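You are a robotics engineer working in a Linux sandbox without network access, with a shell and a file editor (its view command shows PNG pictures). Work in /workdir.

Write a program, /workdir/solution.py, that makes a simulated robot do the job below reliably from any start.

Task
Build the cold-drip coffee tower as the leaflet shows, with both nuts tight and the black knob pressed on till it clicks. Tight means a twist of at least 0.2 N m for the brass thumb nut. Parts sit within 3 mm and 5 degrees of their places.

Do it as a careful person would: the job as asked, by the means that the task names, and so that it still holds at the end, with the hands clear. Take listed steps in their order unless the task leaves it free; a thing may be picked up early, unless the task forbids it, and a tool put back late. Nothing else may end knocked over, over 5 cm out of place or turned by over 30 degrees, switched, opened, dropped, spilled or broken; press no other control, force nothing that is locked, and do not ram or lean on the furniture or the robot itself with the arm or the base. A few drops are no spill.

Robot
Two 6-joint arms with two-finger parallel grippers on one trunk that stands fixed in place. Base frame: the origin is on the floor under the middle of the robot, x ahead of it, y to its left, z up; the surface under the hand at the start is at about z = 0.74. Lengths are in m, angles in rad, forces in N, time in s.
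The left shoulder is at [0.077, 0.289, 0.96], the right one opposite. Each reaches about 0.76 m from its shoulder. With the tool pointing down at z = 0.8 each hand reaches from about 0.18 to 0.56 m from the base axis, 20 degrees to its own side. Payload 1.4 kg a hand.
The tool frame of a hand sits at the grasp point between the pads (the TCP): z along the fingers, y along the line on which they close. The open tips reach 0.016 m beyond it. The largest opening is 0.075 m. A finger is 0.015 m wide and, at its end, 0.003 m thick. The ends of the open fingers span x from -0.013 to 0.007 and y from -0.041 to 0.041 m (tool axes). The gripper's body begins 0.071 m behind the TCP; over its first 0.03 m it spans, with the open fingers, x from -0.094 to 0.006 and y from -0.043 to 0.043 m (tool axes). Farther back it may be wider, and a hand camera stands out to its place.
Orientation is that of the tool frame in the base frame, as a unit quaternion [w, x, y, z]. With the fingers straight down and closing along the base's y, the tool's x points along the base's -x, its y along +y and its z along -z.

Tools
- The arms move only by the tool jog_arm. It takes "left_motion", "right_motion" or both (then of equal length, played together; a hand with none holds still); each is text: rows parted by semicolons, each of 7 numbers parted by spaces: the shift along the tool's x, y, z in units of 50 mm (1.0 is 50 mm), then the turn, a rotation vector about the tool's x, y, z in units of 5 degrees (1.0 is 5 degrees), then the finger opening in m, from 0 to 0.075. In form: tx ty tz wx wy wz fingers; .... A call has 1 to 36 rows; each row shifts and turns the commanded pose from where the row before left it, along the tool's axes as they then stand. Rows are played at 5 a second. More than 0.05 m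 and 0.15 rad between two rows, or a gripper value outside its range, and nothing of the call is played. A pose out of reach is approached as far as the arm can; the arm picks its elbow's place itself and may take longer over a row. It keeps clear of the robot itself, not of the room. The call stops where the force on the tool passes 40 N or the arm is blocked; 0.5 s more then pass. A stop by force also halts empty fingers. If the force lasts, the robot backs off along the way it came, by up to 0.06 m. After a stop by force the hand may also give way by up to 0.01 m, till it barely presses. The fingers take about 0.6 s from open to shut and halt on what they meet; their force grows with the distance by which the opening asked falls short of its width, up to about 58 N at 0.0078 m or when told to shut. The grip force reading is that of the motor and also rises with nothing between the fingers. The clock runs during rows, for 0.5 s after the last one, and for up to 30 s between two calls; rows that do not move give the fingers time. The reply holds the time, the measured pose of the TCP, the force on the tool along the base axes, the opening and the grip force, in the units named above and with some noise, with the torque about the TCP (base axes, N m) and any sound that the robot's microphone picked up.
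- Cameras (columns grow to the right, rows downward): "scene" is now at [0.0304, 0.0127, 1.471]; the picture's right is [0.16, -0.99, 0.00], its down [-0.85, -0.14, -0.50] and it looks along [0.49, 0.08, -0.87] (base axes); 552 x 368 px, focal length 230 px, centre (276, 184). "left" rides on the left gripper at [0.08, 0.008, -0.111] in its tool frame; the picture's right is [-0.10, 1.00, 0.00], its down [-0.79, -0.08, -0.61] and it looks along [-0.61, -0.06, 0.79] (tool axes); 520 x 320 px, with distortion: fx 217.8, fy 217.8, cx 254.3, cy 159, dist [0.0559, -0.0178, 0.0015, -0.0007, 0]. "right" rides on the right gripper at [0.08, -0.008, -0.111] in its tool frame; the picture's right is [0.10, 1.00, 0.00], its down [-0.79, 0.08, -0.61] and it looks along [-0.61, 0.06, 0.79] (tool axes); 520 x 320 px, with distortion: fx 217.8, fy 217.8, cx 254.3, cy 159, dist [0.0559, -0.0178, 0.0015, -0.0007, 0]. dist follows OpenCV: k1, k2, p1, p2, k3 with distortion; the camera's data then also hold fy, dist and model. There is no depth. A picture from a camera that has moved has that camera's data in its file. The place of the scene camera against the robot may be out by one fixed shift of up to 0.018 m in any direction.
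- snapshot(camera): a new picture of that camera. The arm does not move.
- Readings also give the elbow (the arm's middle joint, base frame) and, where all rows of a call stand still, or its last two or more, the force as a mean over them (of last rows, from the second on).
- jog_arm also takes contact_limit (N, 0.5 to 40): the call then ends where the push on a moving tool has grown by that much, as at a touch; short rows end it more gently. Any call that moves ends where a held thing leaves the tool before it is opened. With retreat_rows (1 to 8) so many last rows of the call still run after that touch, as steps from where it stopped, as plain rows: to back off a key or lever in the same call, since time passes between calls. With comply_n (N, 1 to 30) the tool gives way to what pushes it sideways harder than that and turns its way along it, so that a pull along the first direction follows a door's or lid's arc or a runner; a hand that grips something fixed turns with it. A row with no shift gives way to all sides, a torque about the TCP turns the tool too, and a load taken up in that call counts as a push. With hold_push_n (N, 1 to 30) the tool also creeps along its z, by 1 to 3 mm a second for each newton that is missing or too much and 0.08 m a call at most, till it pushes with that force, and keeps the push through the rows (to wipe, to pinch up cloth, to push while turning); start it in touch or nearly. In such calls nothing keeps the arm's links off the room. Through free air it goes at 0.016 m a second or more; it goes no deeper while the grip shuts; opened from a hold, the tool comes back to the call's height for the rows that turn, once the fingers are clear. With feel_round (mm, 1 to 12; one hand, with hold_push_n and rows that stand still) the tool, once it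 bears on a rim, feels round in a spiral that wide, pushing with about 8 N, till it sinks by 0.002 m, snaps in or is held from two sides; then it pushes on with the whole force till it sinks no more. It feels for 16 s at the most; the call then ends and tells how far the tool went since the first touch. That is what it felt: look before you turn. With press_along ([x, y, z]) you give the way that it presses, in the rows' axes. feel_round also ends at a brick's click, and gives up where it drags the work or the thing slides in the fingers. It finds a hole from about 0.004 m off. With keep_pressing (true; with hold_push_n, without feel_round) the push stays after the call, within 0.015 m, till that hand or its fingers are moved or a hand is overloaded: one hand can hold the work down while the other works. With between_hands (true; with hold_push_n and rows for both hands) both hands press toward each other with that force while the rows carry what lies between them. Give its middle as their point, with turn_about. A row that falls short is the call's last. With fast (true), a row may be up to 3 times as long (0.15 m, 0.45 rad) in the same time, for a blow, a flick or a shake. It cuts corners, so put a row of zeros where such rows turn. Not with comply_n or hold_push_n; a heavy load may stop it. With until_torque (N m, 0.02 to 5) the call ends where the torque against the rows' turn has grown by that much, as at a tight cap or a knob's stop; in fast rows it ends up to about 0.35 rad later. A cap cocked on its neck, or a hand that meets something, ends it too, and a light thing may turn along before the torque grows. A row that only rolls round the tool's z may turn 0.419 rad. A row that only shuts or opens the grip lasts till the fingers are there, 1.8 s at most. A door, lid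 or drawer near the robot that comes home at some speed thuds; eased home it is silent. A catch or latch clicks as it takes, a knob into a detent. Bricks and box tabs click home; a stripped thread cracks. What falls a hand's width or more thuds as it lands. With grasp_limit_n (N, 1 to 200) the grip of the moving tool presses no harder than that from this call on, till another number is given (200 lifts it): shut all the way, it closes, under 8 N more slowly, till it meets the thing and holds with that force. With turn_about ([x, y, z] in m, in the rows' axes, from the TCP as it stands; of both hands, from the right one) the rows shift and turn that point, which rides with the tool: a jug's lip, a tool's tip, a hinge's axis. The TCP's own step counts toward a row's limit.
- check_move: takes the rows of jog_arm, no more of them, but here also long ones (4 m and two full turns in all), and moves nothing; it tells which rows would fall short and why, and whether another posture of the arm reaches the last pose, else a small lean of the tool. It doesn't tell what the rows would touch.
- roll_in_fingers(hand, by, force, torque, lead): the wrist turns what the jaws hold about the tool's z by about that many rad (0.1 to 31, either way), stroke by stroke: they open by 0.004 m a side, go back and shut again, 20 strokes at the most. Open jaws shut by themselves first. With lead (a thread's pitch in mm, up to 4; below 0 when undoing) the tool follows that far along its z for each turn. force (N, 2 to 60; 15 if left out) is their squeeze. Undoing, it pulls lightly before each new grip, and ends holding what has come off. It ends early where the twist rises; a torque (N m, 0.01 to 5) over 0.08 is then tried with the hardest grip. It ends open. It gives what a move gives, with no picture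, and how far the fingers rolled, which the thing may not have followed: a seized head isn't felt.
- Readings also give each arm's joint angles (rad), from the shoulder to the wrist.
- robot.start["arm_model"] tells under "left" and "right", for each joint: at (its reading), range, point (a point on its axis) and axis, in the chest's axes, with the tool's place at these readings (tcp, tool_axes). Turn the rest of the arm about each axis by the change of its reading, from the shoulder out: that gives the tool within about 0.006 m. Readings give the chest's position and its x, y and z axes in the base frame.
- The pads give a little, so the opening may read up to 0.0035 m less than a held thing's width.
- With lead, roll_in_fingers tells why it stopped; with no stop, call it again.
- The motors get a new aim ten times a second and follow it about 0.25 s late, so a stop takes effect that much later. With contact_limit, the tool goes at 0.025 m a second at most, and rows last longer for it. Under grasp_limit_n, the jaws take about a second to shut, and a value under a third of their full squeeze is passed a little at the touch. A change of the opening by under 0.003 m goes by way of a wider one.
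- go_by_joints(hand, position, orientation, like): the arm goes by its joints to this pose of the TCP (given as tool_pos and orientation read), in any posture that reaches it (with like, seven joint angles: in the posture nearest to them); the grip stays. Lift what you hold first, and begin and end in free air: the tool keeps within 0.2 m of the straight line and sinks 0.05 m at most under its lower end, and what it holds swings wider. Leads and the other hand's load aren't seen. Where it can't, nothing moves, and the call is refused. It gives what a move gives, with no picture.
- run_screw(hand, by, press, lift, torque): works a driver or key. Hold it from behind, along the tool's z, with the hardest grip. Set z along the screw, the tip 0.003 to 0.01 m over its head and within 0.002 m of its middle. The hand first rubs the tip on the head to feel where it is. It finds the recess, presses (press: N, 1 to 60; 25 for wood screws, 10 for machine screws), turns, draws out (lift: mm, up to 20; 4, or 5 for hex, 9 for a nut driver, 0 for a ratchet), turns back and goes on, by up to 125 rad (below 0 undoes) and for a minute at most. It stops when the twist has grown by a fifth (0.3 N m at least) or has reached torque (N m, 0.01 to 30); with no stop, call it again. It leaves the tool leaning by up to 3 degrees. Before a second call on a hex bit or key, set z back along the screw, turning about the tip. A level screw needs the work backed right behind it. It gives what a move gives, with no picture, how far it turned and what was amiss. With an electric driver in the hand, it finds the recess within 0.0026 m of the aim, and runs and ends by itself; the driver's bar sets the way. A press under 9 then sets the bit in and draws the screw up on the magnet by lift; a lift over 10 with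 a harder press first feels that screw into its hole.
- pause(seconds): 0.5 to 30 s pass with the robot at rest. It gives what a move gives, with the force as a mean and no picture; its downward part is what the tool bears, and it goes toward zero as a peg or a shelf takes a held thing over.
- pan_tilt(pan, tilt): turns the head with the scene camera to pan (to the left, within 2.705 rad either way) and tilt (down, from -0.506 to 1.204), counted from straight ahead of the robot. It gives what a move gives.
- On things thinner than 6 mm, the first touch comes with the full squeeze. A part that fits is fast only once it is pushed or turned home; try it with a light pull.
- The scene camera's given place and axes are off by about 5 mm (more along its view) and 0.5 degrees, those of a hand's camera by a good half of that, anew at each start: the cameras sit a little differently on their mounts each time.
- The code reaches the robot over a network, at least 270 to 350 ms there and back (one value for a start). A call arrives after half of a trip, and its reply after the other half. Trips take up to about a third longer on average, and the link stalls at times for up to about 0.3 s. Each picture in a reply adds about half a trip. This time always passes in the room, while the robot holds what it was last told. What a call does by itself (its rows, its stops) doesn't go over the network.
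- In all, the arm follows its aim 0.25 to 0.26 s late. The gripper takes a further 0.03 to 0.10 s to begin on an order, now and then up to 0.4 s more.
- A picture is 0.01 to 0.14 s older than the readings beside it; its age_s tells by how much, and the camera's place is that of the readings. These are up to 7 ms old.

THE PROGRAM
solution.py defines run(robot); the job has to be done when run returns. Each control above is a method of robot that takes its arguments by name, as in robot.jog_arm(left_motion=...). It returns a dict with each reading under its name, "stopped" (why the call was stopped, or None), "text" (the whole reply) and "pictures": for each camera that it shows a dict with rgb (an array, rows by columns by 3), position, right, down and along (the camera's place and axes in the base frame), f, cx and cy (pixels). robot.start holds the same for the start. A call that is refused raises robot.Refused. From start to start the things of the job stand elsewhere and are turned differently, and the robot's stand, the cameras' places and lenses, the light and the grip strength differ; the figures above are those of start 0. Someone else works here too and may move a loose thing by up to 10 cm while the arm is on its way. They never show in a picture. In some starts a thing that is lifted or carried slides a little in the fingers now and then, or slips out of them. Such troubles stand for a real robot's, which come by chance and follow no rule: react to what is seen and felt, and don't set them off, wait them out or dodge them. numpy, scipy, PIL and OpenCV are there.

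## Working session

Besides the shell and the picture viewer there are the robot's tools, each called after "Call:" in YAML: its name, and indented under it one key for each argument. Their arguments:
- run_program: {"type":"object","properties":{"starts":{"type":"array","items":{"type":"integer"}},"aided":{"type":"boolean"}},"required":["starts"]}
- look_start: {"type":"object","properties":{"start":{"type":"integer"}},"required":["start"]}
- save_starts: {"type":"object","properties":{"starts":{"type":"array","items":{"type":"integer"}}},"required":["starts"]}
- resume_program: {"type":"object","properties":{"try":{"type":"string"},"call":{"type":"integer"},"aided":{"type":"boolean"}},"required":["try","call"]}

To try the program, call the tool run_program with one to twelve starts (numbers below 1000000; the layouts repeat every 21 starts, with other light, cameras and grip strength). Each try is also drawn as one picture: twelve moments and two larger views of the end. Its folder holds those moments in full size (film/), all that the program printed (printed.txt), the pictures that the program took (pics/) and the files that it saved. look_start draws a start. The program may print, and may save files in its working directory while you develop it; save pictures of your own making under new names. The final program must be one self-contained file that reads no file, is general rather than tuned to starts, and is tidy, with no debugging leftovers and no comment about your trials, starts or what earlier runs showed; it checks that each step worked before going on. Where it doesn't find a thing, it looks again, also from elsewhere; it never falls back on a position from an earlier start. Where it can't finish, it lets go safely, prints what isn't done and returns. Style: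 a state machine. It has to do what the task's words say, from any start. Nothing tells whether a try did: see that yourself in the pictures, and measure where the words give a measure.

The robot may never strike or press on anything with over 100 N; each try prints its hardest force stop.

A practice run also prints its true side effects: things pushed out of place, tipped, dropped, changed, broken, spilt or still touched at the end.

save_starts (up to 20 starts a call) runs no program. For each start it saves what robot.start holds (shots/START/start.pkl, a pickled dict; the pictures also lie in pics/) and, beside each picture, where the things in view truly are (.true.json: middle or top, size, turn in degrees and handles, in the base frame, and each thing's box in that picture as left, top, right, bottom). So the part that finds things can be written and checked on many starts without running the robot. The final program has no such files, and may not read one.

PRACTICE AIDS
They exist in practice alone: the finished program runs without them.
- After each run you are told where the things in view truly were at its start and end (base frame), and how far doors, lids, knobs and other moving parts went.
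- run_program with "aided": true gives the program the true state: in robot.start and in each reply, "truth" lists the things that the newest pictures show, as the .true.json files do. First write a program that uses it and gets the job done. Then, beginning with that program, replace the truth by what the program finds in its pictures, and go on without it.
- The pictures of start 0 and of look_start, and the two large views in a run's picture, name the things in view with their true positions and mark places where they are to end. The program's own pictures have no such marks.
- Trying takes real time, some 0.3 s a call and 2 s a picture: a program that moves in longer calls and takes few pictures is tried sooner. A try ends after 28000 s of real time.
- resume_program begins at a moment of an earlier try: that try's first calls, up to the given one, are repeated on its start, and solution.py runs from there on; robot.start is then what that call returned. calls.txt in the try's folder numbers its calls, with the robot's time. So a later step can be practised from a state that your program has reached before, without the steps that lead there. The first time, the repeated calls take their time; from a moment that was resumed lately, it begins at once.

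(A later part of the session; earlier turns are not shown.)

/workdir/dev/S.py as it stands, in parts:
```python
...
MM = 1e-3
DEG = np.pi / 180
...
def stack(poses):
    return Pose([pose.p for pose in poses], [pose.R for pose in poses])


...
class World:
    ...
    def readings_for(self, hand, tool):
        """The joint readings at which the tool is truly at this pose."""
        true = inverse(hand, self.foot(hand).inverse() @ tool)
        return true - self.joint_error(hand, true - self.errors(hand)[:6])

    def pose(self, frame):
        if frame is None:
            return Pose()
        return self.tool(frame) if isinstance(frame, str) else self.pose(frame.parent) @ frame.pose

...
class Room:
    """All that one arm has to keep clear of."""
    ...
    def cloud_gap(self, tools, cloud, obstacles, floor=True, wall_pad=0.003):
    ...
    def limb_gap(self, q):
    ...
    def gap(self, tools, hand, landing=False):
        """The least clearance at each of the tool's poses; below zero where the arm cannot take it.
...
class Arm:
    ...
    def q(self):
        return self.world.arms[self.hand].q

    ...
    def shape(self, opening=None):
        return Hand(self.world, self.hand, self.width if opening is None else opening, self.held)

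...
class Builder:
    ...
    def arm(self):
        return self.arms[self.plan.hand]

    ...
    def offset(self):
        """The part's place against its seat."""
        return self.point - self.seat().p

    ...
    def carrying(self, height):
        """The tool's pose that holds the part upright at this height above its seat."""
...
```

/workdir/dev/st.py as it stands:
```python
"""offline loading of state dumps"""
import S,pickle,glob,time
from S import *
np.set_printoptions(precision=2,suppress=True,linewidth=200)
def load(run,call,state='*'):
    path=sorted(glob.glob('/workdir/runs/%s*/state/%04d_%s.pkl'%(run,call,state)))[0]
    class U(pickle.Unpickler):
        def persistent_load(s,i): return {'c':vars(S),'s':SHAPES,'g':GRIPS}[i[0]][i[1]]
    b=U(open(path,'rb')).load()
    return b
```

View /workdir/runs/027_start23/film.png

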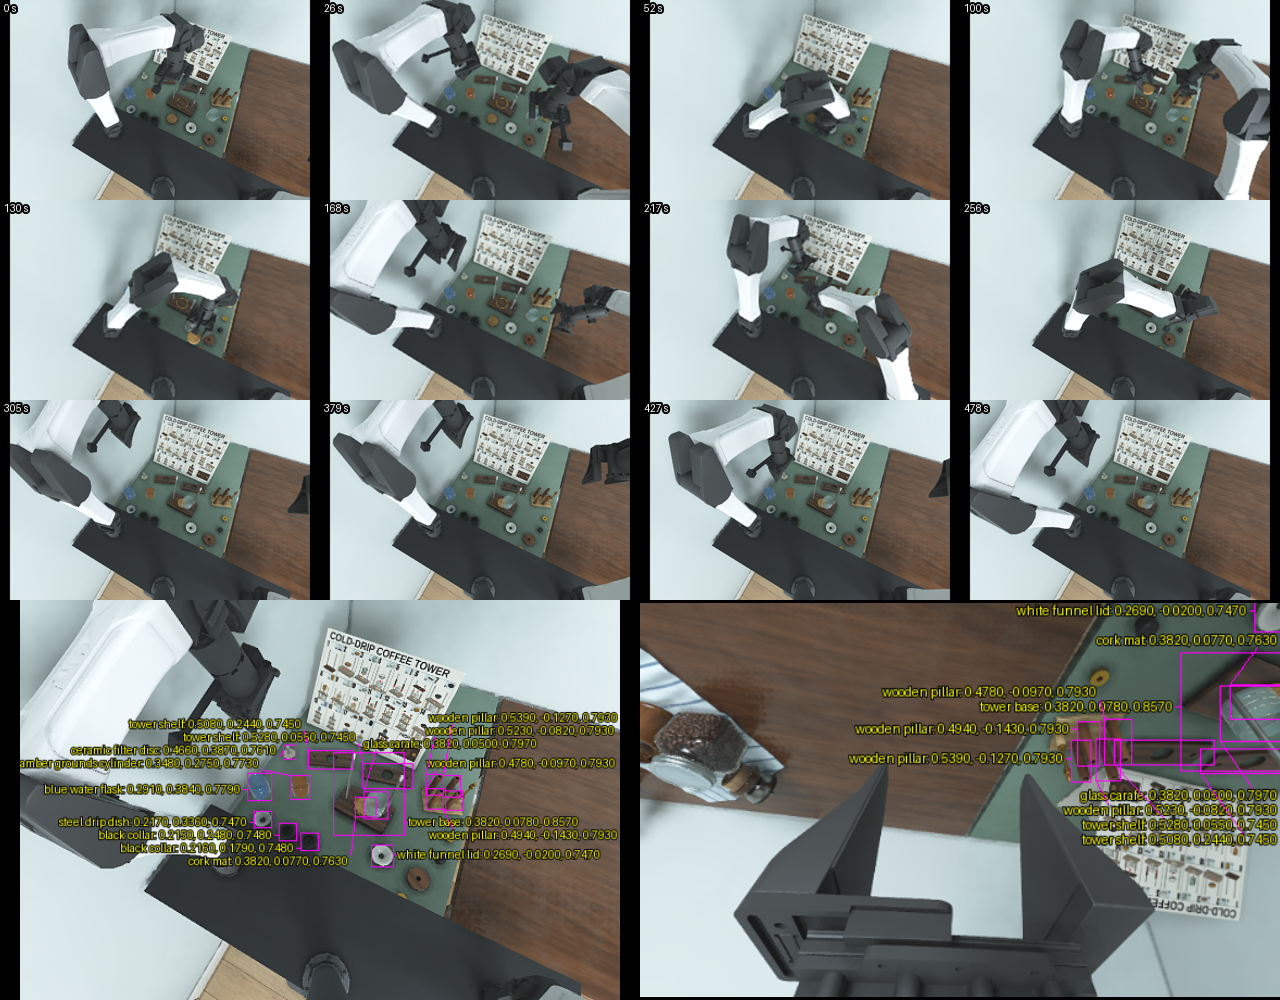

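```bash
cd /workdir/dev; python3 show.py 027_start23 31-39; cat > t20.py <<'E'
from st import *
import sys
r=pickle.load(open('/workdir/runs/027_start23/rec.pkl','rb'))
for i in (29,32,39,46):
    n,kw,rep=r[i];print(i+1,n,len(kw.get('left_motion','').split(';')),rep['left_tool_pos'],rep['left_wrist_force'],rep['left_torque'],rep['left_joint angles'],rep['left_opening'])
b=load('027_start23',33,'recover');w=b.world
print(w.pose(b.base).p,w.pose(b.base).yaw/DEG,b.offset()/MM)
room=Room(w,'left');h=b.arm.shape()
for z in (.2,.18,.16,.14,.12,.1,.08,.06,.04,.02):
    t=stack([b.carrying(z)]);q=w.readings_for('left',t)
    print(z,room.gap(t,h)/MM,room.limb_gap(q)/MM,room.cloud_gap(t,h.back,room.obstacles)/MM,q[0])
E
python3 t20.py
```

```text
30 jog_arm 1 [0.3729, 0.0864, 0.9535] [-0.2, 0.0, 0.2] [0.01, 0.02, 0.02] [0.337, 0.503, 0.0, 1.407, 1.351, 1.22, 1.412] 0.0589
33 jog_arm 36 [0.3917, 0.0812, 0.9329] [-1.1, 0.0, 0.3] [-0.01, 0.01, 0.0] [0.283, 0.564, 0.0, 1.459, 1.213, 1.072, 1.361] 0.0589
40 jog_arm 36 [0.3911, 0.0837, 0.9293] [-0.1, -0.2, -0.2] [-0.01, 0.0, 0.05] [0.298, 0.562, 0.0, 1.447, 1.223, 1.133, 1.365] 0.0587
47 jog_arm 25 [0.3922, 0.0825, 0.9312] [0.3, 0.5, 1.2] [-0.03, 0.02, 0.04] [0.286, 0.541, 0.0, 1.487, 1.18, 1.094, 1.37] 0.0585
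[0.39 0.07 0.74] 83.82761113607515 [  5.04 -10.52 155.27]
0.2 [-1000.] [98.36] [15.09] [0.32 0.58 1.19 1.52 1.21 1.36]
0.18 [2.] [98.36] [2.] [0.32 0.58 1.27 1.44 1.21 1.36]
0.16 [1.] [80.79] [1.] [0.32 0.59 1.34 1.36 1.21 1.36]
0.14 [1.] [63.25] [1.] [0.32 0.6  1.4  1.29 1.21 1.36]
0.12 [1.] [46.84] [1.] [0.32 0.62 1.45 1.22 1.21 1.36]
0.1 [0.] [32.37] [0.] [0.32 0.64 1.5  1.15 1.21 1.36]
0.08 [0.] [21.32] [0.] [0.32 0.67 1.53 1.09 1.21 1.36]
0.06 [0.] [15.93] [0.] [0.32 0.7  1.57 1.02 1.21 1.36]
0.04 [0.] [15.72] [0.] [0.32 0.74 1.59 0.96 1.21 1.36]
0.02 [0.] [15.72] [0.] [0.32 0.78 1.61 0.91 1.21 1.36]
```

View /workdir/tmp/a.png

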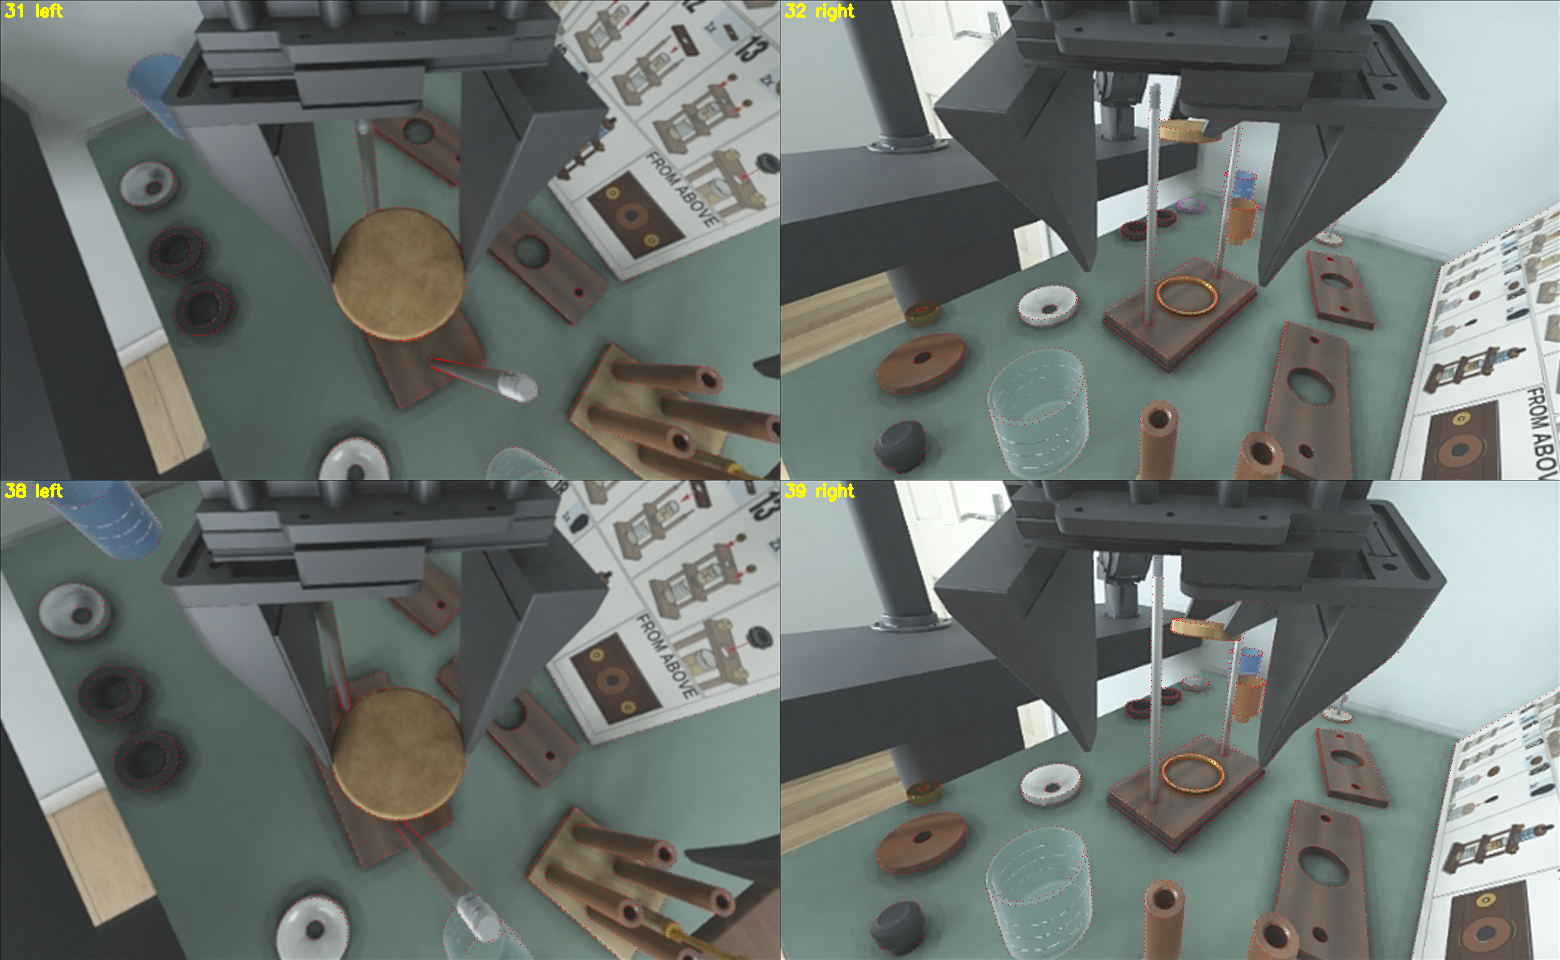

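```bash
cd /workdir/dev; grep -n "carry\|align\|enter\|press\|lower\|SETBACK\|amiss\|MOVED" ../runs/027_start26/log.txt | awk -F'[: ]' '$2>=286 && $2<=345' | cut -d: -f2- | cut -c1-150 | head -40; python3 show.py 027_start26 303-309 c=shelf; cp ../tmp/a.png ../tmp/b.png;  python3 show.py 027_start26 303-309
```

```text
286 602 amiss rack 0.37
286 602 MOVED rack [-3.4  1.5 -0. ] 0.66
286 602 CHECK lower pillar 2 0.66 [-0.   0.8  0. ] 1.24 [-0.8 -0.1  0. ] 0.68
286 602 PLAN lower shelf left 25 0.74 1.14 24 21
307 660 amiss base 0.36
307 660 MOVED base [-1.3 -0.6  0. ] 0.70
307 660 carry 0.75 [  2.6   2.  140.8] [ 4.8 -0.  20.2] 0.53
311 665 align 0.77 [  0.8  -1.4 132.2] 0.93 [ 0.  14.9  0.   5.9  3.8 -3.3] [0.2 0.2 0.2]
312 668 align 0.77 [ -1.3   0.5 131.8] 0.69 [ 0.  15.   0.  -4.4  1.4 -0.6] [0.3 0.3 0.3]
313 670 align 0.77 [ -1.3   0.3 131.9] 0.68 [ 0.  15.2  0.  -3.8  2.4 -0.5] [0.3 0.3 0.3]
314 671 align 0.77 [  0.4   0.6 132.3] 0.99 [ 0.  15.4  0.   1.2 -4.1 -1. ] [0.3 0.3 0.3]
315 673 align 0.77 [  0.5   0.6 132.3] 0.99 [ 0.  15.4  0.   1.4 -4.3 -1.1] [0.3 0.3 0.3]
316 674 align 0.77 [ -0.6  -1.3 131.9] 0.38 [ 0.  14.8  0.   1.4  7.6 -0.6] [0.3 0.3 0.4]
317 676 align 0.77 [  0.2  -0.3 132.2] 0.74 [ 0.  15.3  0.   2.4  0.6 -0.9] [0.3 0.4 0.4]
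318 678 align 0.77 [  0.1  -0.4 132.2] 0.72 [ 0.  15.3  0.   2.2  1.6 -0.7] [0.3 0.4 0.4]
320 681 enter [ 0.2 -0.3  1.7] [-1.3  1.2  2.2]
321 684 press [-0.2 -0.6 -0.2] [ 1.8 -1.2  3.7]
322 686 press [ 0.2 -0.7 -0.1] [-4.2  2.2  2.8]
327 692 align 0.77 [ -1.2  -0.3 129.8] 0.20 [ 0.   9.7  0.  -2.3  4.8  1.7] [0.3 0.4 0.4]
328 694 align 0.77 [  0.4   0.2 130.1] 0.17 [ 0.  10.1  0.   1.9 -1.8  1.1] [0.4 0.4 0.4]
329 696 align 0.77 [  0.4   0.4 130.1] 0.16 [ 0.  10.   0.   1.5 -2.7  1. ] [0.4 0.4 0.4]
330 697 align 0.77 [  0.4   0.3 130.2] 0.17 [ 0.  10.2  0.   1.7 -2.4  1. ] [0.4 0.4 0.4]
331 699 align 0.77 [  0.4   0.2 130.3] 0.18 [ 0.  10.4  0.   1.8 -1.5  1.1] [0.4 0.4 0.4]
332 700 align 0.77 [  0.3   0.2 130.3] 0.18 [ 0.  10.5  0.   1.5 -1.4  1.3] [0.4 0.4 0.4]
333 702 enter [0.6 0.3 0.9] [-0.7  0.3  2.3]
334 705 press [-0.1 -1.2 -0.3] [ 1.8 -0.6  3.6]
335 707 press [ 0.7 -0.6 -0.2] [-3.   1.6  2.7]
339 710 align 0.76 [ -1.3   0.9 131. ] 1.43 [ 0.  13.   0.  -4.9 -2.7 11.1] [0.2 0.2 0.2]
340 713 align 0.76 [  0.6  -1.6 131.6] 1.79 [ 0.  13.4  0.   5.   2.8  5. ] [0.3 0.3 0.3]
341 715 align 0.76 [ -1.2  -0.5 131.1] 1.40 [ 0.  13.1  0.  -4.   1.6 -1.9] [0.3 0.3 0.3]
342 716 align 0.76 [ -1.1  -0.8 131.2] 1.45 [ 0.  13.2  0.  -3.1  2.7 -1.6] [0.3 0.3 0.3]
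343 718 align 0.76 [ -0.4  -0.3 131.3] 1.65 [ 0.  13.3  0.  -1.8 -1.2 -1.5] [0.3 0.3 0.3]
344 720 enter [ 0.1  0.  -0.1] [-2.1  1.6  0.7]
345 722 press [ 0.9  0.7 -2.5] [0.  0.2 9.8]
```

View /workdir/tmp/a.png

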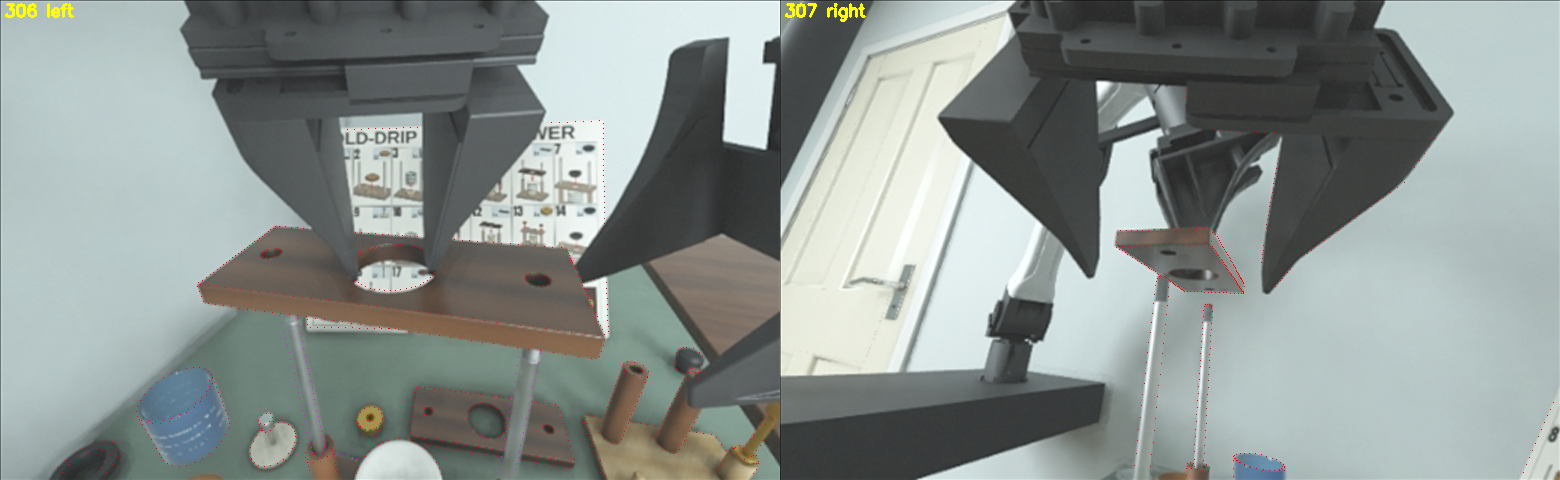

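```bash
cd /workdir/dev; ls ../runs/027_start26/see | awk -F_ '$1>=283 && $1<=345' | tr '\n' ' '; python3 show.py 027_start26 306-339 c=base
```

```text
0285_left.pkl 0286_right.pkl 0294_left.pkl 0295_scene.pkl 0297_left.pkl 0306_left.pkl 0307_right.pkl 0310_left.pkl 0311_right.pkl 0325_left.pkl 0326_right.pkl 0338_left.pkl 0339_right.pkl 
```

View /workdir/tmp/a.png

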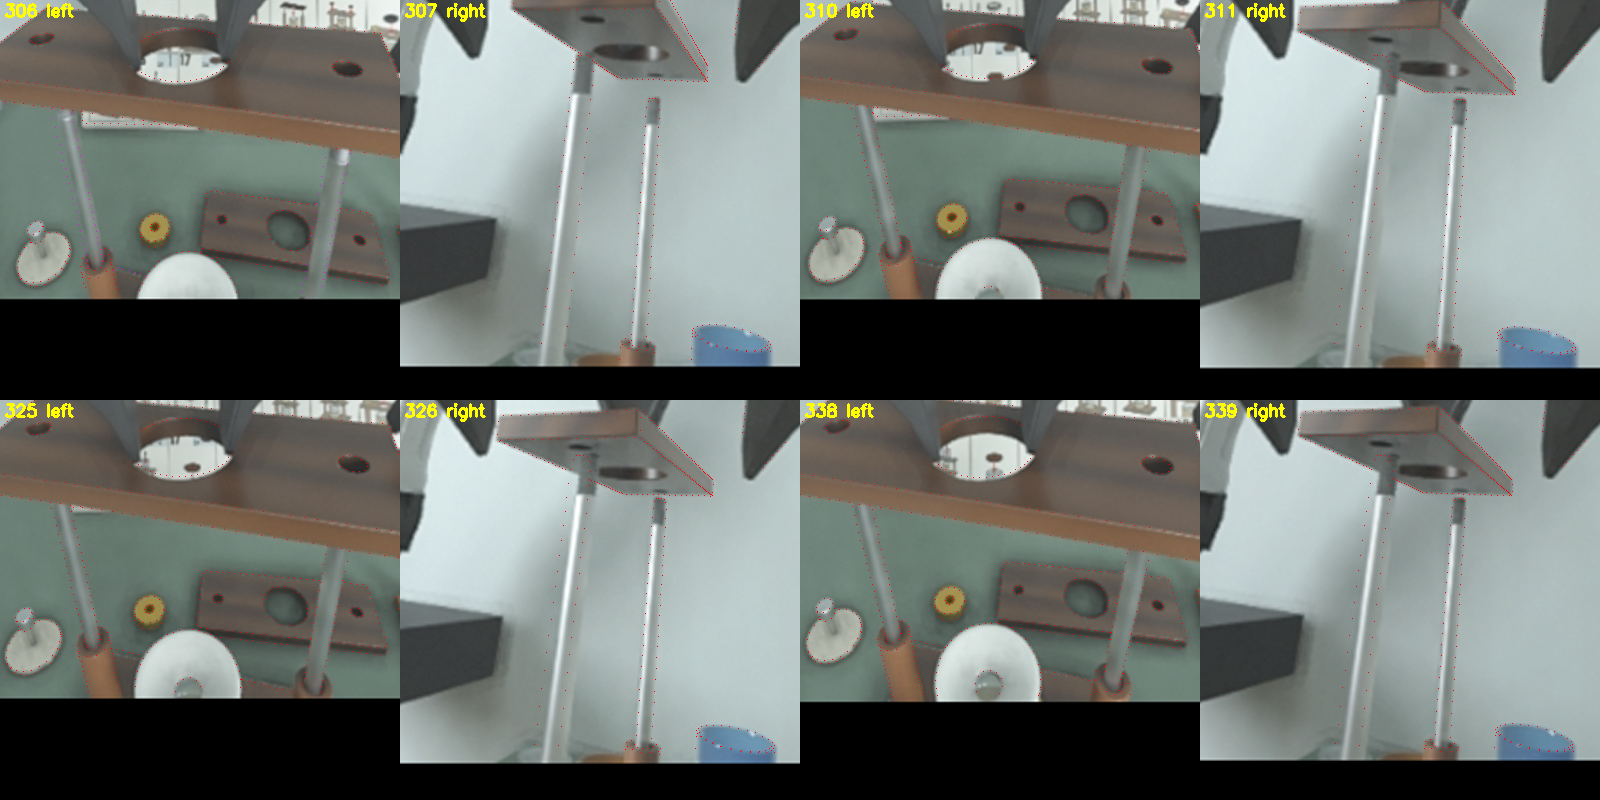

